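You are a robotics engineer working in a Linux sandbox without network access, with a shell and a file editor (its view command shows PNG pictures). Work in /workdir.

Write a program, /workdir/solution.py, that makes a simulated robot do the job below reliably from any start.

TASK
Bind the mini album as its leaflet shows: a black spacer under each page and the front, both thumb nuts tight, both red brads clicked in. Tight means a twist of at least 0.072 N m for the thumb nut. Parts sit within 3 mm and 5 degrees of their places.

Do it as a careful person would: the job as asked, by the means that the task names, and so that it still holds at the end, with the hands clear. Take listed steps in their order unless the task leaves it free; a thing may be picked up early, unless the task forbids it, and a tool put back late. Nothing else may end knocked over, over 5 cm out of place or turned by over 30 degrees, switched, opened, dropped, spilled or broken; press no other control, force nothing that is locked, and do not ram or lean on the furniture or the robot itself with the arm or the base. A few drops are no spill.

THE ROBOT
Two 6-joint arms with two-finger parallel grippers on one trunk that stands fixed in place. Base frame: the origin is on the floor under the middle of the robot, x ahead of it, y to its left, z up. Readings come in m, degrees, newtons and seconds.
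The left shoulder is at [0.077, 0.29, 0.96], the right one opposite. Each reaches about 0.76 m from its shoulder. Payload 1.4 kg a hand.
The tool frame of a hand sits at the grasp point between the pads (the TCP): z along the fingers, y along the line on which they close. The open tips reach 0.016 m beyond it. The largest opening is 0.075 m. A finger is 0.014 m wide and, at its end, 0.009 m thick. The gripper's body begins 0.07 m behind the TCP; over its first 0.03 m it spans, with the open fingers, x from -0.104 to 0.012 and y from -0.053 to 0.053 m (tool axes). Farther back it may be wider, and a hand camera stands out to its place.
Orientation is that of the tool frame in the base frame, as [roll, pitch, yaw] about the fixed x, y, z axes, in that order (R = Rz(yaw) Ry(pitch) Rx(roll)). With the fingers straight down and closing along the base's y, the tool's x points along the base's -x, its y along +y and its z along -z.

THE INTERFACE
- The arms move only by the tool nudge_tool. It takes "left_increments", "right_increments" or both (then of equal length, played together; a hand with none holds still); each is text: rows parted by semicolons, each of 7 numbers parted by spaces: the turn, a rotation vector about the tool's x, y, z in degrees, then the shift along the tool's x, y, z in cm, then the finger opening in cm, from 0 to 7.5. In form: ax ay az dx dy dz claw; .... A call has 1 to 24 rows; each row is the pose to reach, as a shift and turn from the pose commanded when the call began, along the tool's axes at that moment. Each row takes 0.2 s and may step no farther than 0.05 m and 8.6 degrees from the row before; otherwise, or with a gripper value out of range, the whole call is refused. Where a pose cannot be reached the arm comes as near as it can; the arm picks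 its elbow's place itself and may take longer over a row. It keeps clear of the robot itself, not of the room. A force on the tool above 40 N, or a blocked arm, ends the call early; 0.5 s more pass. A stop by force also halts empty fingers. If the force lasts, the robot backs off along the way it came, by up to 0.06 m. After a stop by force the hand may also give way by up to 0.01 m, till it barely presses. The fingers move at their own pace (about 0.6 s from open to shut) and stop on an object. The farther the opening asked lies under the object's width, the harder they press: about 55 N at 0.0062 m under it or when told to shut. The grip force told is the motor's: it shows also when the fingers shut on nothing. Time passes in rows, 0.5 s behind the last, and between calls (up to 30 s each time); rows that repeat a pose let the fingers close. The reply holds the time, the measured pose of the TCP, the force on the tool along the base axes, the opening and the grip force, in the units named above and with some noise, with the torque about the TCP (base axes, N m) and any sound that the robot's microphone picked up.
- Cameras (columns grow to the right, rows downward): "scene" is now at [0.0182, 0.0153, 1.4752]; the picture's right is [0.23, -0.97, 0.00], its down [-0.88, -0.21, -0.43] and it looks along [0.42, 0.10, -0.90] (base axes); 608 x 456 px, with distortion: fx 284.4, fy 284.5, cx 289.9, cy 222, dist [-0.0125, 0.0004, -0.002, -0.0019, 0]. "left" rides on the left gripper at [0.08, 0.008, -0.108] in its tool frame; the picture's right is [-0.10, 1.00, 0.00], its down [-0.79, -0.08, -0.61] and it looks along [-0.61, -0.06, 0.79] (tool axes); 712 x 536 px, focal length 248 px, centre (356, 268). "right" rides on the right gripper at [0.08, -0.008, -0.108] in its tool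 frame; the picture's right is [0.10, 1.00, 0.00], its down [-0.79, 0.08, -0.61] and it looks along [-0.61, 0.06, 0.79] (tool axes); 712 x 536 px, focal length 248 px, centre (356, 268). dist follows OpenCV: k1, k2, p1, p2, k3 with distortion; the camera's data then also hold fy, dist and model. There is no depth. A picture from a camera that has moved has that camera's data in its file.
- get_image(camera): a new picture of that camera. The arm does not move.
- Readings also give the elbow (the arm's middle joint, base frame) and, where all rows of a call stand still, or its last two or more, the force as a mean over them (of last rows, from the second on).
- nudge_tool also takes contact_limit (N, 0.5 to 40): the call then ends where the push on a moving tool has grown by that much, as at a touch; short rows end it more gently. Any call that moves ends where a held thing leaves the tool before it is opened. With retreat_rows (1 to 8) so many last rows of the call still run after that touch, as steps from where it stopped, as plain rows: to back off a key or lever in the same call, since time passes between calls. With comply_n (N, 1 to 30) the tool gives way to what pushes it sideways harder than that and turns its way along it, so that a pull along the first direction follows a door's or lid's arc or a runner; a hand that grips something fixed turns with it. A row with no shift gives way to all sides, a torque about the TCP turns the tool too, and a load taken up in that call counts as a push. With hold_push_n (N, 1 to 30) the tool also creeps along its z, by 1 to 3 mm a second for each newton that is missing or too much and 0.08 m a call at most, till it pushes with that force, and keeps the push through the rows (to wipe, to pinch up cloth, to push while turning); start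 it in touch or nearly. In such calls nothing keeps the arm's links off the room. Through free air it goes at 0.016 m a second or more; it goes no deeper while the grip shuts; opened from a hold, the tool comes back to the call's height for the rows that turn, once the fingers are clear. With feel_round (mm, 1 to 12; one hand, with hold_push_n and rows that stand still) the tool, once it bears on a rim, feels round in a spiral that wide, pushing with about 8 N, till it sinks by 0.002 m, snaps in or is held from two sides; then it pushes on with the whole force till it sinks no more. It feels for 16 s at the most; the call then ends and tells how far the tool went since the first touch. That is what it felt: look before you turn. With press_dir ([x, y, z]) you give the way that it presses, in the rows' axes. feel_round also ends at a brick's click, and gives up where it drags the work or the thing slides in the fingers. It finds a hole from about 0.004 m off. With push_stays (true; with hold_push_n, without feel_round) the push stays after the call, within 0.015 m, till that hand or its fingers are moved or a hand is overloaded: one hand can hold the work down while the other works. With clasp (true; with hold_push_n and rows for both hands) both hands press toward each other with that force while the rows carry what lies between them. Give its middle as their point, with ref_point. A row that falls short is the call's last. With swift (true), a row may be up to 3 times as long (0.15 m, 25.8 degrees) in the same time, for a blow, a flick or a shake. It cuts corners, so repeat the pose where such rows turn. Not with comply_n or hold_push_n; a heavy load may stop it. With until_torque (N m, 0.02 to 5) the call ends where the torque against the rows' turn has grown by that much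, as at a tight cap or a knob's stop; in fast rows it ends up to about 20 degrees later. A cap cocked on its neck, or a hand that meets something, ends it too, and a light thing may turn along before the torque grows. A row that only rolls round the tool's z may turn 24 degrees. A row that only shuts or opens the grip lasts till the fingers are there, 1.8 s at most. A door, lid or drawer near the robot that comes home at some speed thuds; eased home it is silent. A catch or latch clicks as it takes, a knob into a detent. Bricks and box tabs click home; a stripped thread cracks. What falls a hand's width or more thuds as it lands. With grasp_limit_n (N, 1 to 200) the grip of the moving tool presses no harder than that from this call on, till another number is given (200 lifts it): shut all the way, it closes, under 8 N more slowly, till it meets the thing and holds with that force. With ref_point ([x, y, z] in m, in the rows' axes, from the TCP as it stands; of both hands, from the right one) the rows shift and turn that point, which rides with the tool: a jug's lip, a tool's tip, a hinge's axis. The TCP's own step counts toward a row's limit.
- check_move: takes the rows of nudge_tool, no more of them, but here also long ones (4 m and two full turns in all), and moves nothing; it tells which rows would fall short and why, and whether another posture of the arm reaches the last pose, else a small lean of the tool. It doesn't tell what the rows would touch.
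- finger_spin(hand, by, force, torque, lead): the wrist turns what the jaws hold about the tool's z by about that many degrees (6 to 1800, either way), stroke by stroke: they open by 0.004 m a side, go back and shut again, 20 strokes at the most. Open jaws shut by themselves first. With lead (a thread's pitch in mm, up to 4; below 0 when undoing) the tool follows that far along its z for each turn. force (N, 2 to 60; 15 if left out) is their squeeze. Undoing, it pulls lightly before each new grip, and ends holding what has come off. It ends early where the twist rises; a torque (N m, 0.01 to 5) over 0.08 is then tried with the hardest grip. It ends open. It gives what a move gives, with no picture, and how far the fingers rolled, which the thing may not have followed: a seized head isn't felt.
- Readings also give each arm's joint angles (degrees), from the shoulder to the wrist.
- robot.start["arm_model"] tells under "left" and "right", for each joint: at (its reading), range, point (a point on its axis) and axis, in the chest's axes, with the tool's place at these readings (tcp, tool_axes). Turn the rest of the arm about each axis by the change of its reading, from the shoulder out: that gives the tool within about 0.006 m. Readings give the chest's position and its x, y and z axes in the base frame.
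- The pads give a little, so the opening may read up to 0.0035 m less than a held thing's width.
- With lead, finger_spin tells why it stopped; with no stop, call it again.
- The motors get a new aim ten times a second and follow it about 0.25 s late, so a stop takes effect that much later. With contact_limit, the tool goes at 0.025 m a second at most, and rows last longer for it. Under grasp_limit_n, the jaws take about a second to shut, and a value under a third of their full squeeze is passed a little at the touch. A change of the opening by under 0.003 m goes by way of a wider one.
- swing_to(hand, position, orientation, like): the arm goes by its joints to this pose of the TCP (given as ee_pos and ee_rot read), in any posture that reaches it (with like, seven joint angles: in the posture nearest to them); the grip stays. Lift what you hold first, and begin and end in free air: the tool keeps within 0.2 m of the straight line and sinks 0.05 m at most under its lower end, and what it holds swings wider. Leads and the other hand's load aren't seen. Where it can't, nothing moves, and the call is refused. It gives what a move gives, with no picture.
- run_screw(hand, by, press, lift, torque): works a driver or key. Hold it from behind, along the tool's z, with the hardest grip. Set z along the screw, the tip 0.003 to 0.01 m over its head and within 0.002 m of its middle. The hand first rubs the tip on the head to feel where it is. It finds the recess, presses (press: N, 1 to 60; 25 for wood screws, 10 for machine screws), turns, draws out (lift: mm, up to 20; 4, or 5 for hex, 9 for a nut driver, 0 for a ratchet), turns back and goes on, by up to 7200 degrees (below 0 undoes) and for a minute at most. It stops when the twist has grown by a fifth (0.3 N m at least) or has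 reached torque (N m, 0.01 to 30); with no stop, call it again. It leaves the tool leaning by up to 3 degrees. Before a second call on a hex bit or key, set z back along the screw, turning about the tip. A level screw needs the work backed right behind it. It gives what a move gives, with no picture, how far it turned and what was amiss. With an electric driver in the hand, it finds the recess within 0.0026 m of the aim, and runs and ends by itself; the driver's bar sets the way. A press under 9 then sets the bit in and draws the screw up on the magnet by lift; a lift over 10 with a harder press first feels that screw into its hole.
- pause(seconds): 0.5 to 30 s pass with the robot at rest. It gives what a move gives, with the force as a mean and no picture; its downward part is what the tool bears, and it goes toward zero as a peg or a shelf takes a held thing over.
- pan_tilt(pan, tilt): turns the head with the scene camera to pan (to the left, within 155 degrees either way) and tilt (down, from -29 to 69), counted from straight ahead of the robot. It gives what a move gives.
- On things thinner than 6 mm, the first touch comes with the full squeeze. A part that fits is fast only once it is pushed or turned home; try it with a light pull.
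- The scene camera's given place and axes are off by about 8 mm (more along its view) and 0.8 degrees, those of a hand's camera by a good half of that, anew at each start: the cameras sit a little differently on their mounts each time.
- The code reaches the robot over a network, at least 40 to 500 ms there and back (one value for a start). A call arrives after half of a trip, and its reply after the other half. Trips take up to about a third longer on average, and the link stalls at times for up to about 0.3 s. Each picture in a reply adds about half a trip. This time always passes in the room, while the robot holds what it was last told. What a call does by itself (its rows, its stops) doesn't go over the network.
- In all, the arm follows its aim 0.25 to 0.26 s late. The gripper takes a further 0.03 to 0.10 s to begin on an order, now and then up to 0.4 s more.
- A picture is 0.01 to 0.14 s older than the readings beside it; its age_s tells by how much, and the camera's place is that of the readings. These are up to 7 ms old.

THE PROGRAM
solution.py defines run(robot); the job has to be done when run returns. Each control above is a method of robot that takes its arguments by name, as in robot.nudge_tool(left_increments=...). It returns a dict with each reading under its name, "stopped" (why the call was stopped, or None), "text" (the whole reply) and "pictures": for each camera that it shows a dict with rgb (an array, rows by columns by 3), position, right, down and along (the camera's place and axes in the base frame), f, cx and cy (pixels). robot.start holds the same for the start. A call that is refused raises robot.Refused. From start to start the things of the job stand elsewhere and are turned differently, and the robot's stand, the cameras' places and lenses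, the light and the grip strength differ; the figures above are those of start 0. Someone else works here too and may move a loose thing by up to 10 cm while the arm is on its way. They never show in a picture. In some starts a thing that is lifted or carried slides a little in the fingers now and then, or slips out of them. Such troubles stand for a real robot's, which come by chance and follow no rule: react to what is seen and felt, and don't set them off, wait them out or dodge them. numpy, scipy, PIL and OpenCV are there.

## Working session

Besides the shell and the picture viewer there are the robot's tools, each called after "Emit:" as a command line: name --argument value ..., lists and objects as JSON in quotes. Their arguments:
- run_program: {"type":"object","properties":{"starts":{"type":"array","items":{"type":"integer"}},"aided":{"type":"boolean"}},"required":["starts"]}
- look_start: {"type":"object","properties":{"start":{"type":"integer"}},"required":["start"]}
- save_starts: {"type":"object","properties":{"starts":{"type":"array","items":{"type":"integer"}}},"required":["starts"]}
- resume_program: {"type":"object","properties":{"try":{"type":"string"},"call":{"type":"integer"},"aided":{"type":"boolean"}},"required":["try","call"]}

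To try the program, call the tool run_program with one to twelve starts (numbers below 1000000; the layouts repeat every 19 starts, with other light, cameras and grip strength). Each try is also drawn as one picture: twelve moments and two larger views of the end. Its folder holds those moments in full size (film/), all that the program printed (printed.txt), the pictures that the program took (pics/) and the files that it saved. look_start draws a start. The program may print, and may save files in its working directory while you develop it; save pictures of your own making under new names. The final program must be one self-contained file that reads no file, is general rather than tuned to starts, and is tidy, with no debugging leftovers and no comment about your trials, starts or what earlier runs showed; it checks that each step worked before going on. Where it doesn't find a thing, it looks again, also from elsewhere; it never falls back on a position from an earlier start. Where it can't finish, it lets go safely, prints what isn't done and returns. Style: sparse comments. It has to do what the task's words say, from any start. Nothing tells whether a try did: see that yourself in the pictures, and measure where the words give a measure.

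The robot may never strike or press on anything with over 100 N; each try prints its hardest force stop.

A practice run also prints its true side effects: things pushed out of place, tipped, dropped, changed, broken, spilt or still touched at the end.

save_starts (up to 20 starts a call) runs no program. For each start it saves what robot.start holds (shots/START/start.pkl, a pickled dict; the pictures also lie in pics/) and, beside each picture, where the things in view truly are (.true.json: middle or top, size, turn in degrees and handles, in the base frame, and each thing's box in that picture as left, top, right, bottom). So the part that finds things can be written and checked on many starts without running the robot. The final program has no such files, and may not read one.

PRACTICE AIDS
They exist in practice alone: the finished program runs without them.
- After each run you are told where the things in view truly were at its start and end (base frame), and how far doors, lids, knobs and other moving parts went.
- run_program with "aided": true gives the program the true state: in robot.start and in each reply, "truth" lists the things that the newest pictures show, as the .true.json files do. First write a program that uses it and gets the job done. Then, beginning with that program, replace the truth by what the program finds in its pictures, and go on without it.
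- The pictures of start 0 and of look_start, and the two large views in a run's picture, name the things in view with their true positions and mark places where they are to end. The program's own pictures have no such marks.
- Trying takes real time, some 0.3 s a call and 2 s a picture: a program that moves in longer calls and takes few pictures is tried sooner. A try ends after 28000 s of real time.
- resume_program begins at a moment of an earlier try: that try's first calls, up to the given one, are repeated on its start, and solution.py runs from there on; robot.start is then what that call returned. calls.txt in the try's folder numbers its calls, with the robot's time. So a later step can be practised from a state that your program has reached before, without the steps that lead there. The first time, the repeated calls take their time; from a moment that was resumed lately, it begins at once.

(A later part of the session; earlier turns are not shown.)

Emit:
run_program --starts '[0,1,2,3,4,5,6,7,8,9,10,14]' --aided true

```text
start 0: the program ran to its end; ended at 394 s after 175 calls; force stops 0; side effects: album nut2 is still touched; picture: runs/015_start0/film.png
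truly, at the start (base frame, m): spacer strip middle [0.412, 0.16, 0.76], turned 38.0 degrees; album page middle [0.259, 0.115, 0.761], turned -143.0 degrees; spacer strip middle [0.441, 0.123, 0.76], turned 38.0 degrees; album page middle [0.59, -0.182, 0.761], turned 58.0 degrees; spacer strip middle [0.47, 0.086, 0.76], turned 38.0 degrees; album page middle [0.514, -0.134, 0.761], turned 58.0 degrees; spacer strip middle [0.498, 0.049, 0.76], turned 38.0 degrees; album page middle [0.206, 0.188, 0.761], turned -143.0 degrees; spacer strip middle [0.527, 0.012, 0.76], turned 38.0 degrees; album front middle [0.328, 0.275, 0.759], turned -45.0 degrees; thumb nut middle [0.578, -0.046, 0.752], turned -148.0 degrees; berry brad middle [0.624, -0.009, 0.757], turned -148.0 degrees; thumb nut middle [0.683, -0.138, 0.752], turned -134.0 degrees; berry brad middle [0.65, -0.052, 0.757], turned -148.0 degrees; page rest middle [0.233, 0.152, 0.751], turned -53.0 degrees; album back middle [0.377, -0.026, 0.778], turned -45.0 degrees
truly, at the end (base frame, m): spacer strip middle [0.412, 0.16, 0.76], turned 38.0 degrees; album page middle [0.259, 0.115, 0.761], turned -143.0 degrees; spacer strip middle [0.441, 0.123, 0.76], turned 38.0 degrees; spacer strip middle [0.47, 0.086, 0.76], turned 38.0 degrees; album page middle [0.514, -0.134, 0.761], turned 58.0 degrees; spacer strip middle [0.498, 0.049, 0.76], turned 38.0 degrees; album page middle [0.206, 0.188, 0.761], turned -143.0 degrees; spacer strip middle [0.527, 0.012, 0.76], turned 38.0 degrees; album front middle [0.328, 0.275, 0.759], turned -45.0 degrees; thumb nut middle [0.578, -0.046, 0.752], turned -148.0 degrees; thumb nut middle [0.419, -0.04, 0.797], turned -134.0 degrees; album back middle [0.377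, -0.026, 0.778], turned -45.0 degrees; spacer rest middle [0.47, 0.086, 0.751], turned -52.0 degrees; page rest middle [0.552, -0.158, 0.751], turned -32.0 degrees; brad block middle [0.637, -0.031, 0.75], turned -58.0 degrees; red gift box right lid wing middle [0.205, 0.432, 0.746], turned to 0.0 degrees (shut 90.0, open 0.0)
truly, parts that move: red gift box right lid wing turns from 90 (shut) to 0 (open) degrees: 0 at the start, 0 to 0 on the way, 0 at the end
(10, 0.03) (25, 0.08)
cap; left 1

start 1: the program ran to its end; ended at 391 s after 157 calls; force stops 0; side effects: none; picture: runs/015_start1/film.png
truly, at the start (base frame, m): spacer strip middle [0.414, 0.131, 0.76], turned 45.0 degrees; album page middle [0.276, 0.109, 0.761], turned -144.0 degrees; spacer strip middle [0.447, 0.098, 0.76], turned 45.0 degrees; album page middle [0.59, -0.218, 0.761], turned 53.0 degrees; spacer strip middle [0.481, 0.065, 0.76], turned 45.0 degrees; album page middle [0.518, -0.164, 0.761], turned 53.0 degrees; spacer strip middle [0.514, 0.031, 0.76], turned 45.0 degrees; album page middle [0.223, 0.181, 0.761], turned -144.0 degrees; spacer strip middle [0.547, -0.002, 0.76], turned 45.0 degrees; album front middle [0.321, 0.259, 0.759], turned -38.0 degrees; thumb nut middle [0.599, -0.039, 0.752], turned -105.0 degrees; berry brad middle [0.634, -0.072, 0.757], turned -131.0 degrees; thumb nut middle [0.59, -0.096, 0.752], turned -135.0 degrees; berry brad middle [0.671, -0.105, 0.757], turned -131.0 degrees; page rest middle [0.249, 0.145, 0.751], turned -54.0 degrees; album back middle [0.377, -0.026, 0.778], turned -45.0 degrees
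truly, at the end (base frame, m): spacer strip middle [0.414, 0.131, 0.76], turned 45.0 degrees; album page middle [0.276, 0.109, 0.761], turned -144.0 degrees; spacer strip middle [0.447, 0.098, 0.76], turned 45.0 degrees; album page middle [0.59, -0.218, 0.761], turned 53.0 degrees; spacer strip middle [0.481, 0.065, 0.76], turned 45.0 degrees; album page middle [0.518, -0.164, 0.761], turned 53.0 degrees; spacer strip middle [0.514, 0.031, 0.76], turned 45.0 degrees; album page middle [0.223, 0.181, 0.761], turned -144.0 degrees; spacer strip middle [0.547, -0.002, 0.76], turned 45.0 degrees; album front middle [0.321, 0.259, 0.759], turned -38.0 degrees; thumb nut middle [0.364, 0.017, 0.797], turned -129.0 degrees; album back middle [0.377, -0.026, 0.778], turned -45.0 degrees; spacer rest middle [0.481, 0.065, 0.751], turned -45.0 degrees; page rest middle [0.249, 0.145, 0.751], turned -54.0 degrees; cover rest middle [0.321, 0.259, 0.751], turned 52.0 degrees; red gift box right lid wing middle [0.205, 0.432, 0.746], turned to 0.0 degrees (shut 90.0, open 0.0)
truly, parts that move: red gift box right lid wing turns from 90 (shut) to 0 (open) degrees: 0 at the start, 0 to 0 on the way, 0 at the end
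(15, 0.045) (25, 0.08)
cap; left 1

start 2: the program ran to its end; ended at 394 s after 181 calls; force stops 0; side effects: album nut1 is still touched; picture: runs/015_start2/film.png
truly, at the start (base frame, m): spacer strip middle [0.404, 0.128, 0.76], turned 45.0 degrees; album page middle [0.282, 0.093, 0.761], turned -135.0 degrees; spacer strip middle [0.437, 0.095, 0.76], turned 45.0 degrees; album page middle [0.585, -0.208, 0.761], turned 52.0 degrees; spacer strip middle [0.47, 0.062, 0.76], turned 45.0 degrees; album page middle [0.514, -0.153, 0.761], turned 52.0 degrees; spacer strip middle [0.504, 0.029, 0.76], turned 45.0 degrees; album page middle [0.219, 0.157, 0.761], turned -135.0 degrees; spacer strip middle [0.537, -0.004, 0.76], turned 45.0 degrees; album front middle [0.327, 0.229, 0.759], turned -29.0 degrees; thumb nut middle [0.619, -0.065, 0.752], turned -148.0 degrees; berry brad middle [0.635, -0.006, 0.757], turned -140.0 degrees; thumb nut middle [0.646, -0.097, 0.752], turned -113.0 degrees; berry brad middle [0.667, -0.044, 0.757], turned -140.0 degrees; page rest middle [0.25, 0.125, 0.751], turned -45.0 degrees; cover rest middle [0.327, 0.229, 0.751], turned 61.0 degrees
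truly, at the end (base frame, m): spacer strip middle [0.404, 0.128, 0.76], turned 45.0 degrees; album page middle [0.282, 0.093, 0.761], turned -135.0 degrees; spacer strip middle [0.437, 0.095, 0.76], turned 45.0 degrees; spacer strip middle [0.47, 0.062, 0.76], turned 45.0 degrees; album page middle [0.514, -0.153, 0.761], turned 52.0 degrees; spacer strip middle [0.504, 0.029, 0.76], turned 45.0 degrees; album page middle [0.219, 0.157, 0.761], turned -135.0 degrees; spacer strip middle [0.537, -0.004, 0.76], turned 45.0 degrees; album front middle [0.327, 0.229, 0.759], turned -29.0 degrees; thumb nut middle [0.419, -0.04, 0.798], turned -63.0 degrees; album back middle [0.377, -0.026, 0.778], turned -45.0 degrees; spacer rest middle [0.47, 0.062, 0.751], turned -45.0 degrees; page rest middle [0.549, -0.181, 0.751], turned -38.0 degrees; page rest middle [0.25, 0.125, 0.751], turned -45.0 degrees; brad block middle [0.651, -0.025, 0.75], turned -50.0 degrees; red gift box right lid wing middle [0.205, 0.432, 0.746], turned to 0.0 degrees (shut 90.0, open 0.0)
truly, parts that move: red gift box right lid wing turns from 90 (shut) to 0 (open) degrees: 0 at the start, 0 to 0 on the way, 0 at the end; red gift box right inner wall turns from 90 (shut) to 0 (open) degrees: 0 at the start, 0 to 0 on the way, 0 at the end
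(20, 0.06) (25, 0.08)
the nut does not find its way in
cap; left 1

start 3: the program ran to its end; ended at 348 s after 144 calls; force stops 0; side effects: none; picture: runs/015_start3/film.png
truly, at the start (base frame, m): spacer strip middle [0.411, 0.158, 0.76], turned 40.0 degrees; album page middle [0.268, 0.111, 0.761], turned -138.0 degrees; spacer strip middle [0.441, 0.122, 0.76], turned 40.0 degrees; album page middle [0.556, -0.195, 0.761], turned 50.0 degrees; spacer strip middle [0.471, 0.086, 0.76], turned 40.0 degrees; album page middle [0.487, -0.137, 0.761], turned 50.0 degrees; spacer strip middle [0.501, 0.05, 0.76], turned 40.0 degrees; album page middle [0.208, 0.178, 0.761], turned -138.0 degrees; spacer strip middle [0.532, 0.014, 0.76], turned 40.0 degrees; album front middle [0.3, 0.264, 0.759], turned -51.0 degrees; thumb nut middle [0.592, -0.1, 0.752], turned -112.0 degrees; berry brad middle [0.637, -0.021, 0.757], turned -139.0 degrees; thumb nut middle [0.652, -0.123, 0.752], turned -115.0 degrees; berry brad middle [0.67, -0.059, 0.757], turned -139.0 degrees; page rest middle [0.238, 0.144, 0.751], turned -48.0 degrees; cover rest middle [0.3, 0.264, 0.751], turned 39.0 degrees
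truly, at the end (base frame, m): spacer strip middle [0.411, 0.158, 0.76], turned 40.0 degrees; album page middle [0.268, 0.111, 0.761], turned -138.0 degrees; spacer strip middle [0.441, 0.122, 0.76], turned 40.0 degrees; album page middle [0.556, -0.195, 0.761], turned 50.0 degrees; spacer strip middle [0.471, 0.086, 0.76], turned 40.0 degrees; album page middle [0.487, -0.137, 0.761], turned 50.0 degrees; spacer strip middle [0.501, 0.05, 0.76], turned 40.0 degrees; album page middle [0.208, 0.178, 0.761], turned -138.0 degrees; spacer strip middle [0.532, 0.014, 0.76], turned 40.0 degrees; album front middle [0.3, 0.264, 0.759], turned -51.0 degrees; thumb nut middle [0.363, 0.017, 0.797], turned -103.0 degrees; berry brad middle [0.637, -0.021, 0.757], turned -139.0 degrees; album back middle [0.377, -0.026, 0.778], turned -45.0 degrees; spacer rest middle [0.471, 0.086, 0.751], turned -50.0 degrees; page rest middle [0.238, 0.144, 0.751], turned -48.0 degrees; page rest middle [0.522, -0.166, 0.751], turned -40.0 degrees
truly, parts that move: red gift box right lid wing turns from 90 (shut) to 0 (open) degrees: 0 at the start, 0 to 0 on the way, 0 at the end; red gift box right back ear turns from 90 (shut) to 0 (open) degrees: 0 at the start, 0 to 0 on the way, 0 at the end
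(10, 0.03) (35, 0.09)
the right arm was stopped: stopped in row 9 (right hand): the held thing left the tool; the commanded pose is now the measured one
cap; left 1

start 4: the program ran to its end; ended at 392 s after 179 calls; force stops 0; side effects: none; picture: runs/015_start4/film.png
truly, at the start (base frame, m): spacer strip middle [0.398, 0.142, 0.76], turned 51.0 degrees; album page middle [0.276, 0.13, 0.761], turned -129.0 degrees; spacer strip middle [0.434, 0.112, 0.76], turned 51.0 degrees; album page middle [0.574, -0.19, 0.761], turned 41.0 degrees; spacer strip middle [0.471, 0.083, 0.76], turned 51.0 degrees; album page middle [0.514, -0.123, 0.761], turned 41.0 degrees; spacer strip middle [0.507, 0.053, 0.76], turned 51.0 degrees; album page middle [0.206, 0.187, 0.761], turned -129.0 degrees; spacer strip middle [0.543, 0.023, 0.76], turned 51.0 degrees; album front middle [0.33, 0.281, 0.759], turned -74.0 degrees; thumb nut middle [0.582, -0.061, 0.752], turned -139.0 degrees; berry brad middle [0.617, 0.001, 0.757], turned -145.0 degrees; thumb nut middle [0.679, -0.113, 0.752], turned -117.0 degrees; berry brad middle [0.646, -0.04, 0.757], turned -145.0 degrees; page rest middle [0.241, 0.158, 0.751], turned -39.0 degrees; album back middle [0.377, -0.026, 0.778], turned -45.0 degrees
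truly, at the end (base frame, m): spacer strip middle [0.398, 0.142, 0.76], turned 51.0 degrees; album page middle [0.276, 0.13, 0.761], turned -129.0 degrees; spacer strip middle [0.434, 0.112, 0.76], turned 51.0 degrees; album page middle [0.574, -0.19, 0.761], turned 41.0 degrees; spacer strip middle [0.471, 0.083, 0.76], turned 51.0 degrees; album page middle [0.514, -0.123, 0.761], turned 41.0 degrees; spacer strip middle [0.507, 0.053, 0.76], turned 51.0 degrees; album page middle [0.206, 0.187, 0.761], turned -129.0 degrees; spacer strip middle [0.543, 0.023, 0.76], turned 51.0 degrees; album front middle [0.33, 0.281, 0.759], turned -74.0 degrees; thumb nut middle [0.582, -0.061, 0.752], turned -139.0 degrees; berry brad middle [0.617, 0.001, 0.757], turned -145.0 degrees; thumb nut middle [0.419, -0.04, 0.8], turned 141.0 degrees; berry brad middle [0.646, -0.04, 0.757], turned -145.0 degrees; album back middle [0.377, -0.026, 0.778], turned -45.0 degrees; spacer rest middle [0.471, 0.083, 0.751], turned -39.0 degrees
truly, parts that move: red gift box right lid wing turns from 90 (shut) to 0 (open) degrees: 0 at the start, 0 to 0 on the way, 0 at the end
(15, 0.045) (35, 0.09)
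the nut does not find its way in
the nut does not find its way in
cap; left 1

start 5: the program ran to its end; ended at 395 s after 214 calls; force stops 0; side effects: album back tipped; album nut1 is still touched; picture: runs/015_start5/film.png
truly, at the start (base frame, m): spacer strip middle [0.427, 0.142, 0.76], turned 48.0 degrees; album page middle [0.282, 0.1, 0.761], turned -126.0 degrees; spacer strip middle [0.461, 0.11, 0.76], turned 48.0 degrees; album page middle [0.591, -0.221, 0.761], turned 40.0 degrees; spacer strip middle [0.496, 0.078, 0.76], turned 48.0 degrees; album page middle [0.534, -0.151, 0.761], turned 40.0 degrees; spacer strip middle [0.531, 0.047, 0.76], turned 48.0 degrees; album page middle [0.209, 0.152, 0.761], turned -126.0 degrees; spacer strip middle [0.566, 0.015, 0.76], turned 48.0 degrees; album front middle [0.327, 0.228, 0.759], turned -44.0 degrees; thumb nut middle [0.506, -0.051, 0.752], turned -121.0 degrees; berry brad middle [0.689, -0.055, 0.757], turned -141.0 degrees; thumb nut middle [0.678, -0.125, 0.752], turned -127.0 degrees; berry brad middle [0.721, -0.094, 0.757], turned -141.0 degrees; page rest middle [0.245, 0.126, 0.751], turned -36.0 degrees; cover rest middle [0.327, 0.228, 0.751], turned 46.0 degrees
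truly, at the end (base frame, m): spacer strip middle [0.427, 0.142, 0.76], turned 48.0 degrees; album page middle [0.282, 0.1, 0.761], turned -126.0 degrees; spacer strip middle [0.461, 0.11, 0.76], turned 48.0 degrees; album page middle [0.591, -0.221, 0.761], turned 40.0 degrees; spacer strip middle [0.496, 0.078, 0.76], turned 48.0 degrees; album page middle [0.534, -0.151, 0.761], turned 40.0 degrees; spacer strip middle [0.531, 0.048, 0.76], turned 46.0 degrees; album page middle [0.209, 0.152, 0.761], turned -126.0 degrees; spacer strip middle [0.566, 0.015, 0.76], turned 48.0 degrees; album front middle [0.327, 0.228, 0.759], turned -44.0 degrees; thumb nut middle [0.356, 0.014, 0.792], turned -112.0 degrees; thumb nut middle [0.448, 0.05, 0.754], turned -49.0 degrees; album back middle [0.456, 0.004, 0.774], turned -49.0 degrees; spacer rest middle [0.496, 0.078, 0.751], turned -42.0 degrees; page rest middle [0.245, 0.126, 0.751], turned -36.0 degrees; cover rest middle [0.327, 0.228, 0.751], turned 46.0 degrees
truly, parts that move: red gift box right lid wing turns from 90 (shut) to 0 (open) degrees: 0 at the start, 0 to 0 on the way, 0 at the end
(20, 0.06) (35, 0.09)
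the nut does not find its way in
the nut does not find its way in
cap; left 1

start 6: the program ran to its end; ended at 354 s after 146 calls; force stops 0; side effects: none; picture: runs/015_start6/film.png
truly, at the start (base frame, m): spacer strip middle [0.42, 0.136, 0.76], turned 45.0 degrees; album page middle [0.266, 0.115, 0.761], turned -136.0 degrees; spacer strip middle [0.453, 0.103, 0.76], turned 45.0 degrees; album page middle [0.572, -0.21, 0.761], turned 42.0 degrees; spacer strip middle [0.487, 0.07, 0.76], turned 45.0 degrees; album page middle [0.512, -0.143, 0.761], turned 42.0 degrees; spacer strip middle [0.52, 0.036, 0.76], turned 45.0 degrees; album page middle [0.203, 0.18, 0.761], turned -136.0 degrees; spacer strip middle [0.553, 0.003, 0.76], turned 45.0 degrees; album front middle [0.343, 0.235, 0.759], turned -54.0 degrees; thumb nut middle [0.599, -0.056, 0.752], turned -131.0 degrees; berry brad middle [0.619, -0.106, 0.757], turned -119.0 degrees; thumb nut middle [0.626, 0.015, 0.752], turned -122.0 degrees; berry brad middle [0.662, -0.131, 0.757], turned -119.0 degrees; cover rest middle [0.343, 0.235, 0.751], turned 36.0 degrees; album back middle [0.377, -0.026, 0.778], turned -45.0 degrees
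truly, at the end (base frame, m): spacer strip middle [0.42, 0.136, 0.76], turned 45.0 degrees; album page middle [0.266, 0.115, 0.761], turned -136.0 degrees; spacer strip middle [0.467, 0.115, 0.76], turned 65.0 degrees; album page middle [0.572, -0.21, 0.761], turned 42.0 degrees; spacer strip middle [0.489, 0.067, 0.76], turned 68.0 degrees; album page middle [0.512, -0.143, 0.761], turned 42.0 degrees; spacer strip middle [0.52, 0.036, 0.76], turned 45.0 degrees; album page middle [0.203, 0.18, 0.761], turned -136.0 degrees; spacer strip middle [0.553, 0.003, 0.76], turned 45.0 degrees; album front middle [0.343, 0.235, 0.759], turned -54.0 degrees; thumb nut middle [0.402, -0.062, 0.8], turned 179.0 degrees; album back middle [0.395, -0.019, 0.779], turned -108.0 degrees; spacer rest middle [0.487, 0.07, 0.751], turned -45.0 degrees; page rest middle [0.542, -0.176, 0.751], turned -48.0 degrees; red gift box right lid wing middle [0.205, 0.432, 0.746], turned to 0.0 degrees (shut 90.0, open 0.0); page rest middle [0.234, 0.147, 0.751], turned -46.0 degrees
truly, parts that move: red gift box right lid wing turns from 90 (shut) to 0 (open) degrees: 0 at the start, 0 to 0 on the way, 0 at the end; red gift box lid turns from 90 (shut) to 0 (open) degrees: -0 at the start, -0 to -0 on the way, -0 at the end
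(10, 0.03) (55, 0.09)
the nut is not on its post
cap; left 1

start 7: the program ran to its end; ended at 390 s after 174 calls; force stops 0; side effects: none; picture: runs/015_start7/film.png
truly, at the start (base frame, m): spacer strip middle [0.422, 0.133, 0.76], turned 48.0 degrees; album page middle [0.257, 0.102, 0.761], turned -153.0 degrees; spacer strip middle [0.458, 0.102, 0.76], turned 48.0 degrees; album page middle [0.579, -0.232, 0.761], turned 46.0 degrees; spacer strip middle [0.493, 0.071, 0.76], turned 48.0 degrees; album page middle [0.514, -0.169, 0.761], turned 46.0 degrees; spacer strip middle [0.528, 0.04, 0.76], turned 48.0 degrees; album page middle [0.217, 0.183, 0.761], turned -153.0 degrees; spacer strip middle [0.563, 0.008, 0.76], turned 48.0 degrees; album front middle [0.339, 0.239, 0.759], turned -36.0 degrees; thumb nut middle [0.486, -0.093, 0.752], turned -125.0 degrees; berry brad middle [0.679, -0.069, 0.757], turned -114.0 degrees; thumb nut middle [0.608, -0.128, 0.752], turned -150.0 degrees; berry brad middle [0.724, -0.09, 0.757], turned -114.0 degrees; page rest middle [0.237, 0.142, 0.751], turned -63.0 degrees; cover rest middle [0.339, 0.239, 0.751], turned 54.0 degrees
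truly, at the end (base frame, m): spacer strip middle [0.422, 0.133, 0.76], turned 48.0 degrees; album page middle [0.257, 0.102, 0.761], turned -153.0 degrees; spacer strip middle [0.458, 0.102, 0.76], turned 48.0 degrees; album page middle [0.579, -0.232, 0.761], turned 46.0 degrees; spacer strip middle [0.493, 0.071, 0.76], turned 48.0 degrees; album page middle [0.514, -0.169, 0.761], turned 46.0 degrees; spacer strip middle [0.528, 0.04, 0.76], turned 48.0 degrees; album page middle [0.217, 0.183, 0.761], turned -153.0 degrees; spacer strip middle [0.563, 0.008, 0.76], turned 48.0 degrees; album front middle [0.339, 0.239, 0.759], turned -36.0 degrees; thumb nut middle [0.488, -0.032, 0.752], turned -145.0 degrees; thumb nut middle [0.363, 0.016, 0.797], turned -141.0 degrees; album back middle [0.377, -0.027, 0.778], turned -45.0 degrees; spacer rest middle [0.493, 0.071, 0.751], turned -42.0 degrees; page rest middle [0.237, 0.142, 0.751], turned -63.0 degrees; cover rest middle [0.339, 0.239, 0.751], turned 54.0 degrees
truly, parts that move: red gift box right lid wing turns from 90 (shut) to 0 (open) degrees: 0 at the start, 0 to 0 on the way, 0 at the end; red gift box right back ear turns from 90 (shut) to 0 (open) degrees: 0 at the start, 0 to 0 on the way, 0 at the end
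(15, 0.045) (55, 0.09)
the right arm was stopped: stopped in row 17 (right hand): the held thing left the tool; the commanded pose is now the measured one
cap; left 1

start 8: the program ran to its end; ended at 390 s after 189 calls; force stops 0; side effects: album nut2 is still touched; picture: runs/015_start8/film.png
truly, at the start (base frame, m): spacer strip middle [0.428, 0.125, 0.76], turned 45.0 degrees; album page middle [0.272, 0.127, 0.761], turned -137.0 degrees; spacer strip middle [0.461, 0.092, 0.76], turned 45.0 degrees; album page middle [0.572, -0.208, 0.761], turned 45.0 degrees; spacer strip middle [0.495, 0.059, 0.76], turned 45.0 degrees; album page middle [0.509, -0.144, 0.761], turned 45.0 degrees; spacer strip middle [0.528, 0.026, 0.76], turned 45.0 degrees; album page middle [0.211, 0.193, 0.761], turned -137.0 degrees; spacer strip middle [0.561, -0.008, 0.76], turned 45.0 degrees; album front middle [0.36, 0.218, 0.759], turned -37.0 degrees; thumb nut middle [0.599, -0.069, 0.752], turned -115.0 degrees; berry brad middle [0.656, -0.053, 0.757], turned -129.0 degrees; thumb nut middle [0.664, -0.159, 0.752], turned -146.0 degrees; berry brad middle [0.694, -0.085, 0.757], turned -129.0 degrees; page rest middle [0.242, 0.16, 0.751], turned -47.0 degrees; cover rest middle [0.36, 0.218, 0.751], turned 53.0 degrees
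truly, at the end (base frame, m): spacer strip middle [0.429, 0.127, 0.76], turned 44.0 degrees; album page middle [0.272, 0.127, 0.761], turned -137.0 degrees; spacer strip middle [0.487, 0.091, 0.759], turned 105.0 degrees; album page middle [0.572, -0.208, 0.761], turned 45.0 degrees; spacer strip middle [0.536, 0.043, 0.76], turned 93.0 degrees; album page middle [0.509, -0.144, 0.761], turned 45.0 degrees; spacer strip middle [0.553, 0.02, 0.76], turned 93.0 degrees; album page middle [0.211, 0.193, 0.761], turned -137.0 degrees; spacer strip middle [0.576, -0.012, 0.757], turned 82.0 degrees; album front middle [0.36, 0.218, 0.759], turned -37.0 degrees; thumb nut middle [0.599, -0.069, 0.752], turned -115.0 degrees; berry brad middle [0.656, -0.053, 0.757], turned -129.0 degrees; thumb nut middle [0.419, -0.033, 0.8], turned -142.0 degrees; berry brad middle [0.694, -0.085, 0.757], turned -129.0 degrees; album back middle [0.39, 0.001, 0.781], turned -76.0 degrees; spacer rest middle [0.495, 0.059, 0.751], turned -45.0 degrees
truly, parts that move: red gift box right lid wing turns from 90 (shut) to 0 (open) degrees: 0 at the start, 0 to 0 on the way, 0 at the end; red gift box right inner wall turns from 90 (shut) to 0 (open) degrees: 0 at the start, 0 to 0 on the way, 0 at the end; red gift box lid turns from 90 (shut) to 0 (open) degrees: -0 at the start, -0 to -0 on the way, -0 at the end
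(20, 0.06) (55, 0.09)
cap; left 1

start 9: the program ran to its end; ended at 216 s after 133 calls; force stops 0; side effects: none; picture: runs/015_start9/film.png
truly, at the start (base frame, m): spacer strip middle [0.411, 0.162, 0.76], turned 44.0 degrees; album page middle [0.268, 0.123, 0.761], turned -140.0 degrees; spacer strip middle [0.444, 0.128, 0.76], turned 44.0 degrees; album page middle [0.563, -0.186, 0.761], turned 49.0 degrees; spacer strip middle [0.476, 0.094, 0.76], turned 44.0 degrees; album page middle [0.495, -0.128, 0.761], turned 49.0 degrees; spacer strip middle [0.509, 0.06, 0.76], turned 44.0 degrees; album page middle [0.21, 0.192, 0.761], turned -140.0 degrees; spacer strip middle [0.541, 0.026, 0.76], turned 44.0 degrees; album front middle [0.319, 0.286, 0.759], turned -37.0 degrees; thumb nut middle [0.597, -0.076, 0.752], turned -132.0 degrees; berry brad middle [0.637, -0.037, 0.757], turned -126.0 degrees; thumb nut middle [0.62, 0.024, 0.752], turned -111.0 degrees; berry brad middle [0.677, -0.066, 0.757], turned -126.0 degrees; page rest middle [0.239, 0.157, 0.751], turned -50.0 degrees; album back middle [0.377, -0.026, 0.778], turned -45.0 degrees
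truly, at the end (base frame, m): spacer strip middle [0.412, 0.163, 0.76], turned 44.0 degrees; album page middle [0.268, 0.123, 0.761], turned -140.0 degrees; spacer strip middle [0.442, 0.128, 0.76], turned 41.0 degrees; album page middle [0.563, -0.186, 0.761], turned 49.0 degrees; spacer strip middle [0.472, 0.097, 0.76], turned 50.0 degrees; album page middle [0.495, -0.128, 0.761], turned 49.0 degrees; spacer strip middle [0.509, 0.06, 0.76], turned 43.0 degrees; album page middle [0.21, 0.192, 0.761], turned -140.0 degrees; spacer strip middle [0.541, 0.026, 0.76], turned 43.0 degrees; album front middle [0.319, 0.286, 0.759], turned -37.0 degrees; thumb nut middle [0.409, 0.062, 0.754], turned 51.0 degrees; berry brad middle [0.637, -0.037, 0.757], turned -126.0 degrees; thumb nut middle [0.62, 0.024, 0.752], turned -111.0 degrees; berry brad middle [0.677, -0.066, 0.757], turned -126.0 degrees; spacer rest middle [0.476, 0.094, 0.751], turned -46.0 degrees; album back middle [0.404, -0.051, 0.781], turned -59.0 degrees
truly, parts that move: red gift box right lid wing turns from 90 (shut) to 0 (open) degrees: 0 at the start, 0 to 0 on the way, 0 at the end; red gift box right back ear turns from 90 (shut) to 0 (open) degrees: 0 at the start, 0 to 0 on the way, 0 at the end
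(10, 0.03) (30, 0.09)
the nut does not find its way in
cap; left 1

start 10: the program ran to its end; ended at 392 s after 143 calls; force stops 0; side effects: album nut2 is still touched; picture: runs/015_start10/film.png
truly, at the start (base frame, m): spacer strip middle [0.419, 0.139, 0.76], turned 46.0 degrees; album page middle [0.272, 0.096, 0.761], turned -131.0 degrees; spacer strip middle [0.453, 0.107, 0.76], turned 46.0 degrees; album page middle [0.58, -0.195, 0.761], turned 60.0 degrees; spacer strip middle [0.486, 0.074, 0.76], turned 46.0 degrees; album page middle [0.502, -0.15, 0.761], turned 60.0 degrees; spacer strip middle [0.52, 0.041, 0.76], turned 46.0 degrees; album page middle [0.205, 0.155, 0.761], turned -131.0 degrees; spacer strip middle [0.553, 0.008, 0.76], turned 46.0 degrees; album front middle [0.334, 0.24, 0.759], turned -71.0 degrees; thumb nut middle [0.572, -0.059, 0.752], turned -159.0 degrees; berry brad middle [0.611, -0.017, 0.757], turned -118.0 degrees; thumb nut middle [0.666, -0.131, 0.752], turned -109.0 degrees; berry brad middle [0.656, -0.04, 0.757], turned -118.0 degrees; page rest middle [0.238, 0.125, 0.751], turned -41.0 degrees; cover rest middle [0.334, 0.24, 0.751], turned 19.0 degrees
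truly, at the end (base frame, m): spacer strip middle [0.419, 0.139, 0.76], turned 46.0 degrees; album page middle [0.272, 0.096, 0.761], turned -131.0 degrees; spacer strip middle [0.453, 0.107, 0.76], turned 46.0 degrees; album page middle [0.58, -0.195, 0.761], turned 60.0 degrees; spacer strip middle [0.486, 0.074, 0.76], turned 46.0 degrees; album page middle [0.502, -0.15, 0.761], turned 60.0 degrees; spacer strip middle [0.52, 0.041, 0.76], turned 46.0 degrees; album page middle [0.205, 0.155, 0.761], turned -131.0 degrees; spacer strip middle [0.553, 0.008, 0.76], turned 46.0 degrees; album front middle [0.334, 0.24, 0.759], turned -71.0 degrees; thumb nut middle [0.42, -0.04, 0.798], turned -109.0 degrees; album back middle [0.377, -0.026, 0.778], turned -45.0 degrees; spacer rest middle [0.486, 0.074, 0.751], turned -44.0 degrees; page rest middle [0.541, -0.172, 0.751], turned -30.0 degrees; page rest middle [0.238, 0.125, 0.751], turned -41.0 degrees; red gift box right lid wing middle [0.205, 0.432, 0.746], turned to 0.0 degrees (shut 90.0, open 0.0)
truly, parts that move: red gift box right lid wing turns from 90 (shut) to 0 (open) degrees: 0 at the start, 0 to 0 on the way, 0 at the end; red gift box right inner wall turns from 90 (shut) to 0 (open) degrees: 0 at the start, 0 to 0 on the way, 0 at the end
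(15, 0.045) (30, 0.09)
cap; left 1

start 14: the program ran to its end; ended at 124 s after 72 calls; force stops 0; side effects: none; picture: runs/015_start14/film.png
truly, at the start (base frame, m): spacer strip middle [0.407, 0.134, 0.76], turned 49.0 degrees; album page middle [0.279, 0.135, 0.761], turned -137.0 degrees; spacer strip middle [0.443, 0.104, 0.76], turned 49.0 degrees; album page middle [0.577, -0.221, 0.761], turned 32.0 degrees; spacer strip middle [0.478, 0.073, 0.76], turned 49.0 degrees; album page middle [0.53, -0.144, 0.761], turned 32.0 degrees; spacer strip middle [0.514, 0.042, 0.76], turned 49.0 degrees; album page middle [0.218, 0.201, 0.761], turned -137.0 degrees; spacer strip middle [0.549, 0.011, 0.76], turned 49.0 degrees; album front middle [0.317, 0.271, 0.759], turned -51.0 degrees; thumb nut middle [0.484, -0.076, 0.752], turned -151.0 degrees; berry brad middle [0.69, -0.048, 0.757], turned -144.0 degrees; thumb nut middle [0.602, -0.07, 0.752], turned -110.0 degrees; berry brad middle [0.719, -0.088, 0.757], turned -144.0 degrees; page rest middle [0.248, 0.168, 0.751], turned -47.0 degrees; album back middle [0.377, -0.026, 0.778], turned -45.0 degrees
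truly, at the end (base frame, m): spacer strip middle [0.407, 0.134, 0.76], turned 49.0 degrees; album page middle [0.279, 0.135, 0.761], turned -137.0 degrees; spacer strip middle [0.443, 0.104, 0.76], turned 49.0 degrees; album page middle [0.577, -0.221, 0.761], turned 32.0 degrees; spacer strip middle [0.478, 0.073, 0.76], turned 49.0 degrees; album page middle [0.53, -0.144, 0.761], turned 32.0 degrees; spacer strip middle [0.514, 0.042, 0.76], turned 49.0 degrees; album page middle [0.218, 0.201, 0.761], turned -137.0 degrees; spacer strip middle [0.549, 0.011, 0.76], turned 49.0 degrees; album front middle [0.317, 0.271, 0.759], turned -51.0 degrees; thumb nut middle [0.41, -0.064, 0.767], turned -80.0 degrees; album back middle [0.377, -0.027, 0.778], turned -45.0 degrees; spacer rest middle [0.478, 0.073, 0.751], turned -41.0 degrees; page rest middle [0.553, -0.182, 0.751], turned -58.0 degrees; red gift box right lid wing middle [0.205, 0.432, 0.746], turned to 0.0 degrees (shut 90.0, open 0.0); cover rest middle [0.317, 0.271, 0.751], turned 39.0 degrees
truly, parts that move: red gift box right lid wing turns from 90 (shut) to 0 (open) degrees: 0 at the start, 0 to 0 on the way, 0 at the end
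(20, 0.06) (30, 0.09)
the nut is not on its post
cap; left 1
```

```bash
cd /workdir && ls && ls runs 2>/dev/null | tail -20; cat nt.sh; cat tr.sh; cat x2.py; wc -l src/*
```

```text
P.pkl
__pycache__
an1.py
an10.py
an11.py
an12.py
an13.py
an14.py
an15.py
an16.py
an17.py
an18.py
an19.py
an2.py
an20.py
an21.py
an22.py
an23.py
an24.py
an25.py
an3.py
an30.npz
an30.py
an31.py
an32.py
an33.py
an34.py
an35.py
an36.py
an37.py
an38.py
an39.py
an4.py
an40.py
an41.py
an42.py
an43.py
an44.py
an45.py
an46.py
an47.py
an48.py
an49.py
an5.py
an50.py
an51.py
an52.py
an53.py
an54.py
an55.py
an56.py
an6.py
an7.py
an8.py
an9.py
build.sh
cal.pkl
dims.py
ed.py
kin.py
lib.py
lint.py
mont.py
nt.sh
ov.py
pics
replay.py
res.sh
runs
scenes.py
shots
solution.py
src
src_v1
src_v2
src_v3
src_v4
st.sh
start0
tr.sh
v
x1.py
x2.py
xs.py
014_start17
014_start2
014_start3
014_start4
014_start5
014_start6
014_start7
014_start8
015_start0
015_start1
015_start10
015_start14
015_start2
015_start3
015_start4
015_start5
015_start6
015_start7
015_start8
015_start9
#!/bin/bash
# nt.sh RUN : compact nut trace (one line per stroke)
sed 's/  */ /g; s/\[ /[/g; s/ \]/]/g' runs/$1/trace.txt | awk '/ feel /{on=1} !on{next}
/TRUE/{t=$0; sub(/.*TRUE /,"",t); gsub(/nut |back /,"",t)}
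/play ->/ && !/ f 0.0/{p=$0; sub(/.*off /,"",p); sub(/ \[[^[]*\] F .* w/," w",p)}
/TEXT|TROUBLE/{print substr($0,1,170)}
/check ->/{c=$0; sub(/.*-> /,"",c); split(c,a," "); print $1, "chk", a[1],a[2],a[3], "|", t, "|", p; p=""}
/nut_height/{ if ($NF<0) {print $1, "h", $4, h0, "|", t, "|", p; p=""} else h0=$4 }'
#!/bin/bash
# tr.sh RUN from to [cols]
awk -v a=$2 -v b=$3 '$1+0>=a && $1+0<=b' /workdir/runs/$1/trace.txt | grep -v "learn\|walnut" | sed 's/  */ /g; s/\[ /[/g; s/ \]/]/g' | cut -c1-${4:-150}

_KEYS = {0: [13.4,64.4], 1: [-1,64.1], 2: [6.9,62.8], 3: [7.5,63.6], 4: [10.5,63.4], 5: [-1.2,63.4], 6: [-1.7,64.5], 7: [.8,64], 8: [1.1,63.1], 9: [.8,63.9], 10: [8.2,63.9], 11: [.5,64.6], 12: [-2,64.1], 13: [11.2,61.4], 14: [8.1,63.2], 15: [5.1,63.9], 16: [12.4,64.1], 17: [6.6,63.3], 18: [11.7,63.5]}
def _patch(job, start):
    global TESTS, FORCE, WEAK
    k = min(_KEYS, key=lambda k: norm(np.subtract(_KEYS[k], start['head pan, tilt'])))
    _S['cap'] = 390
    job.todo = job.todo[10:11] if k % 2 else job.todo[11:12]
    job.height = 3.7 * MM
    job.seat = lambda part: pose((*part.place, 31 * MM))
    n = [0, 1, 2, 3, 4, 5, 6, 7, 8, 9, 10, 14].index(k)
    WEAK = ((10, .03), (15, .045), (20, .06))[n % 3]
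    TESTS = (((25, .08), (35, .15), (55, .25), (55, .4)), ((35, .09), (55, .15), (55, .25), (55, .4)), ((55, .09), (55, .15), (55, .25), (55, .4)), ((30, .09), (30, .09), (30, .12)))[n // 3]
    print(WEAK, TESTS[0])
    job.find = lambda part: (_ for _ in ()).throw(_Cap()) if len(part.refuted) > 1 or job.vacant else Job.find(job, part)
    _sn = job.start_nut
    def start_nut(nut):
        if job.vacant: raise _Cap()
        r = _sn(nut)
        if r: job.vacant = [1]
        return r
    job.start_nut = start_nut
   89 src/a_geom.py
  374 src/b_vision.py
  302 src/c_motion.py
  478 src/d_task.py
  282 src/e_knobs.py
  165 src/z_debug.py
 1690 total
```

```bash
cd /workdir && cat src/e_knobs.py
```

```text
    # ------------------------------------------------------------ nuts and brads

    def look_past(self, arm, knob):
        """A view that shows a knob on the album, with the arm's errors checked against the album."""
        view = arm.look(self.table)
        hidden = view.hidden.copy()
        view.hide(knob.shapes, knob.T, 5)
        self.sight_album(arm, view)
        view.hidden = hidden
        return view

    def sight_knob(self, arm, knob, radius=0.0):
        """Refines a knob's place by one more view; a view tells its direction well and its distance poorly."""
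        on_album = apart(knob.T, self.album) < 60 * MM
        view = self.look_past(arm, knob) if on_album else arm.look(self.table)
        if not on_album:
            view.hide(self.album_model(), self.album)
        if knob.name == 'brad' and radius and not on_album:
            tries = ((25, 12, 0), (25, 12, -10), (25, 12, 10), (120, 90, 0))
            block = self.recognise(view, block_model(len(self.left('brad'))), self.block, tries)
            if block is None:
                return False
            self.set_block(block, 2 * MM)
        elif radius:
            knob.T, _ = lock_on(view, knob.shapes, knob.T, sideways(radius))
        guess, share = lock_on(view, knob.shapes, knob.T, sideways(6 * MM))
        found = fit(view, knob.shapes, guess, spread(2, .1 if on_album else 2, .3, .1), (3, 3, 2, 1.5))
        if found.score < .5 or share < .35:
            return False
        ray = found.T[:3, 3] + (0, 0, 6 * MM) - view.camera[:3, 3]
        noise = np.outer(ray, ray) * .025 ** 2 + np.eye(3) * (.3 * MM) ** 2
        doubt = knob.doubt + np.diag([1, 1, 0] if on_album else [.4, .4, .4]) ** 2 * MM ** 2
        gain = doubt @ inv(doubt + noise)
        knob.T, knob.doubt = moved(knob.T, gain @ (found.T - knob.T)[:3, 3]), doubt - gain @ doubt
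        return True

    def take_knob(self, arm, knob, grip):
        self.use(arm)
        arm.claw = knob.opening
        for height, radius in ((45, 28), (18, 0), (7, 0))[knob.upright:]:
            self.travel(arm, above(knob.T @ grip, height * MM))
            before = knob.T
            if not self.sight_knob(arm, knob, radius * MM):
                self.lose(knob)
                return False
            if apart(before, knob.T) > 30 * MM or arm.ease(knob.T @ grip, knob.opening) < 0:
                return False
        self.reach(arm, knob.T @ grip, 1.2 * MM, MM, MM)
        self.sight_knob(arm, knob)
        if arm.miss(knob.T @ grip) > 1.6 * MM:
            self.reach(arm, knob.T @ grip, 1.2 * MM, MM, MM)
        return self.seize(arm, knob)

    def tow(self, arm, brad, other):
        """Draws the block nearer by the brad in the fingers, if the other one stands too far out."""
        bearing = arm.bearing(other.T)
        inward = -np.array([np.cos(bearing), np.sin(bearing), 0])
        hand = other.T @ grip_pose(3 * MM, bearing, 47 * DEG, other.clear)
        for shift in np.arange(0, 45, 5) * MM:
            if min(arm.ease(moved(hand, shift * inward + (0, 0, h)), other.opening) for h in (0, 55 * MM)) > 3:
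                break
        if shift > 10 * MM:
            before = arm.tool()
            arm.play([before] * 4 + between(before, moved(before, shift * inward), 16), np.r_[1, 2, np.full(18, 3)])
            arm.relax()
            way = (arm.tool() - before)[:3, 3] * (1, 1, 0)
            self.block, brad.T, other.T = (moved(T, way) for T in (self.block, brad.T, other.T))

    def fetch(self, knob, place):
        """Picks a knob up so that it can be set on a place; gives the arm and the knob's pose there."""
        way = self.plan(knob, knob.T, [level(place[:3, 3], turn * DEG) for turn in (0, 30, -30)])
        if way is None:
            way = self.plan(knob, moved(knob.T, (-20 * MM, 0, 0)), [level(place[:3, 3], 0)])
        if way is None:
            self.lose(knob)
            raise Trouble('the %s lies out of reach' % knob.name)
        _, arm, grip, goal = way
        try:
            if not self.take_knob(arm, knob, grip):
                return None
        except Trouble:
            if arm.held is None:
                self.lose(knob)
            raise
        if knob.name == 'brad' and len(self.left('brad')) > 1:
            other = self.left('brad')[1]
            self.tow(arm, knob, other)
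            if apart(self.block @ pose((-BLOCK_X * MM, 0, 0)), other.T) > BLOCK_X * MM:
                self.block = self.block @ HALF_TURN
        self.lift(arm)
        return arm, goal

    def offset(self, arm, goal):
        return (arm.tool() @ arm.held - goal)[:3, 3]

    def enter(self, arm, knob, goal, rim, depth):
        """Feels a knob onto its post or into its hole, till it is so far below the height where it would catch."""
        self.travel(arm, above(goal, rim + 10 * MM) @ inv(arm.held))
        self.check(arm, knob)
        arm.go(above(goal, rim + 4 * MM) @ inv(arm.held), tries=1)
        self.check(arm, knob)
        arm.clicked = False
        for attempt in range(10):
            self.feel(arm, above(goal, rim) @ inv(arm.held), attempt, 2 * MM, 2.2)
            self.check(arm, knob)
            off = self.offset(arm, goal)
            if arm.clicked or off[2] < rim - depth and norm(off[:2]) < 2.5 * MM:
                return
        raise Trouble('the %s does not find its way in' % knob.name)

    def start_nut(self, nut):
        """Sets a nut on its post with the fingers upright; gives the arm, which still holds it."""
        label = self.album @ pose((.4 * nut.place[0], -7 * MM, self.height))
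        nut.upright = bool(apart(nut.T, label) < 25 * MM)
        got = self.fetch(nut, label)
        if not got:
            return None
        arm, goal = got
        if not nut.upright:
            self.travel(arm, above(goal, 12 * MM) @ inv(arm.held))
            self.check(arm, nut)
            arm.go(above(goal, 3 * MM) @ inv(arm.held), 1.5 * MM)
            self.check(arm, nut)
            arm.press(goal @ inv(arm.held), 1, 6)
            nut.put(level(np.r_[(arm.tool() @ arm.held)[:2, 3], label[2, 3]], 0), 2 * MM, .1 * MM)
            self.let_go(arm, nut)
            return None
        seat = self.album @ self.seat(nut)
        heading = yaw_of(inv(arm.held)) + np.pi
        goal = level(seat[:3, 3], arm.bearing(seat) + REACH - heading)
        self.enter(arm, nut, goal, self.album[2, 3] + POST * MM - seat[2, 3], 2.2 * MM)
        return arm

    def post(self, arm, seat, heading):
        """A nut's seat, turned to a heading that counts from the arm's bearing."""
        return level(seat[:3, 3], arm.bearing(seat) + heading)

    def heading(self, arm, seat):
        return wrap(yaw_of(arm.tool()) + np.pi - arm.bearing(seat))

    def turn(self, arm, seat, angle, rows, trim, **options):
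        """Turns the nut in the fingers clockwise, bearing lightly on it; tells whether its twist ended that."""
        begin = self.heading(arm, seat)
        grip = inv(self.post(arm, seat, begin)) @ arm.tool()
        angle = min(angle, begin + REACH)
        speeds = np.r_[0, .4, .8, np.ones(rows - 5), .6, .2]
        path = [moved(self.post(arm, seat, begin - t * angle) @ grip, t * trim) for t in np.cumsum(speeds) / speeds.sum()]
        stopped = arm.play(path, FORCE, swift=True, **options)
        trim[:2] += 0 if stopped else .6 * (arm.tool() - path[-1])[:2, 3].clip(-3 * MM, 3 * MM)
        return stopped

    def turn_back(self, arm, nut, seat, trim):
        """Rolls the open fingers back round the nut, and tells how high it stands."""
        begin = self.heading(arm, seat)
        speeds = np.r_[.3, np.ones(10), .5, .15]
        heights = np.r_[np.full(10, 8), 7, 6, 5.5] * MM
        arm.play([moved(self.post(arm, seat, begin + t * (REACH - begin)) @ grip_pose(0, 0, 0, h), t * trim)
                  for t, h in zip(np.cumsum(speeds) / speeds.sum(), heights)], swift=True)
        height = self.nut_height(arm, nut, seat)
        target = self.post(arm, seat, REACH) @ grip_pose(0, 0, 0, 5.5 * MM)
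        off = (arm.tool() - target)[:3, 3]
        trim -= .3 * off.clip(-3 * MM, 3 * MM)
        if norm(off[:2]) > 2 * MM or abs(off[2]) > 2.5 * MM:
            self.reach(arm, target, 2 * MM, 2.5 * MM, 2.5 * MM)
        return height

    def nut_height(self, arm, nut, seat):
        """How far a nut on its post stands over the front; None if it is not there."""
        view = self.look_past(arm, nut)
        guess, share = lock_on(view, nut.shapes, seat, upward(-2 * MM, 11 * MM))
        found = fit(view, nut.shapes, guess, spread(.15, 1, .3, .1), (3, 2, 1.5))
        if share < .6:
            return None
        nut.T = above(seat, found.T[2, 3] - seat[2, 3])
        return nut.T[2, 3] - seat[2, 3]

    def screw_on(self, nut):
        seat = self.album @ self.seat(nut)
        arm = self.start_nut(nut)
        if not arm:
            return False
        forth, back = np.zeros((2, 3))
        nut.started, nut.T = True, above(seat, self.offset(arm, seat)[2])
        self.turn(arm, seat, 2 * REACH, 22, forth)
        arm.held = None
        tests = list(TESTS)
        for stroke in range(24):
            arm.grip(nut.opening)
            height = self.turn_back(arm, nut, seat, back)
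            if height is None:
                nut.started = False
                self.lose(nut)
                raise Trouble('the nut is not on its post')
            arm.grip(0, tests[0][0] if height < 1.3 * MM else WEAK[0])
            if height < 1.3 * MM and self.turn(arm, seat, 15 * DEG, 24, np.zeros(3), until_torque=tests[0][1]):
                tests.pop(0)
                if not tests:
                    self.let_go(arm, nut)
                    self.nut_height(arm, nut, seat)
                    return True
                continue
            self.turn(arm, seat, 2 * REACH, 20, forth, grasp_limit_n=WEAK[0], until_torque=WEAK[1])
        raise Trouble('the nut does not get tight')

    def click_in(self, brad):
        seat = self.album @ self.seat(brad)
        got = self.fetch(brad, seat)
        if not got:
            return False
        arm, goal = got
        self.enter(arm, brad, goal, PIN * MM, 1.5 * MM)
        brad.put(seat, .3 * MM, 2 * MM)
        for force in (3, 5, 8, 11):
            if not arm.clicked:
                arm.press(goal @ inv(arm.held), force)
        self.check(arm, brad)
        self.let_go(arm, brad)
        return arm.clicked

    # ------------------------------------------------------------ the whole

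    def recover(self, part):
        """Puts back what is still in the fingers, and lifts the hands clear."""
        for arm in self.arms:
            if arm.held is not None and abs(arm.width - part.width) > 5 * MM:
                arm.held = None
                self.lose(part)
            elif arm.held is not None and apart(part.T, self.album @ self.seat(part)) < 4 * MM:
                self.let_go(arm, part)
            elif arm.held is not None:
                arm.rise(self.album[2, 3] + 68 * MM)
                self.lay_down(arm, part, part.T)
            elif not arm.parked:
                arm.grip(part.opening)
            if not arm.parked:
                arm.rise(self.album[2, 3] + 80 * MM)

    def fit_part(self, part):
        step = dict(nut=self.screw_on, brad=self.click_in).get(part.name, self.bind)
        for _ in range(10):
            try:
                if part.T is None:
                    self.find(part)
                if part.T is not None and step(part):
                    return
            except Trouble as trouble:
                print(trouble)
                try:
                    self.recover(part)
                except Trouble as trouble:
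                    print(trouble)
        raise Trouble('the %s is not fitted' % part.name)

    def work(self):
        self.find_album()
        for arm in reversed(self.arms):
            for _ in range(3):
                try:
                    if not arm.calibrated:
                        self.calibrate(arm)
                except Trouble as trouble:
                    print(trouble)
            if not arm.calibrated:
                raise Trouble('the %s camera does not make out the album' % arm.side)
        while self.todo:
            part = self.todo[0]
            self.fit_part(part)
            part.seat = self.seat(part)
            self.height += part.thickness if isinstance(part, Sheet) else 0
            self.done.append(self.todo.pop(0))
        for arm in self.arms:
            self.park(arm)


TESTS = ((30, .09),)
WEAK = 12, .045
FORCE = 1.3


def run(robot):
    Job(robot).work()
```

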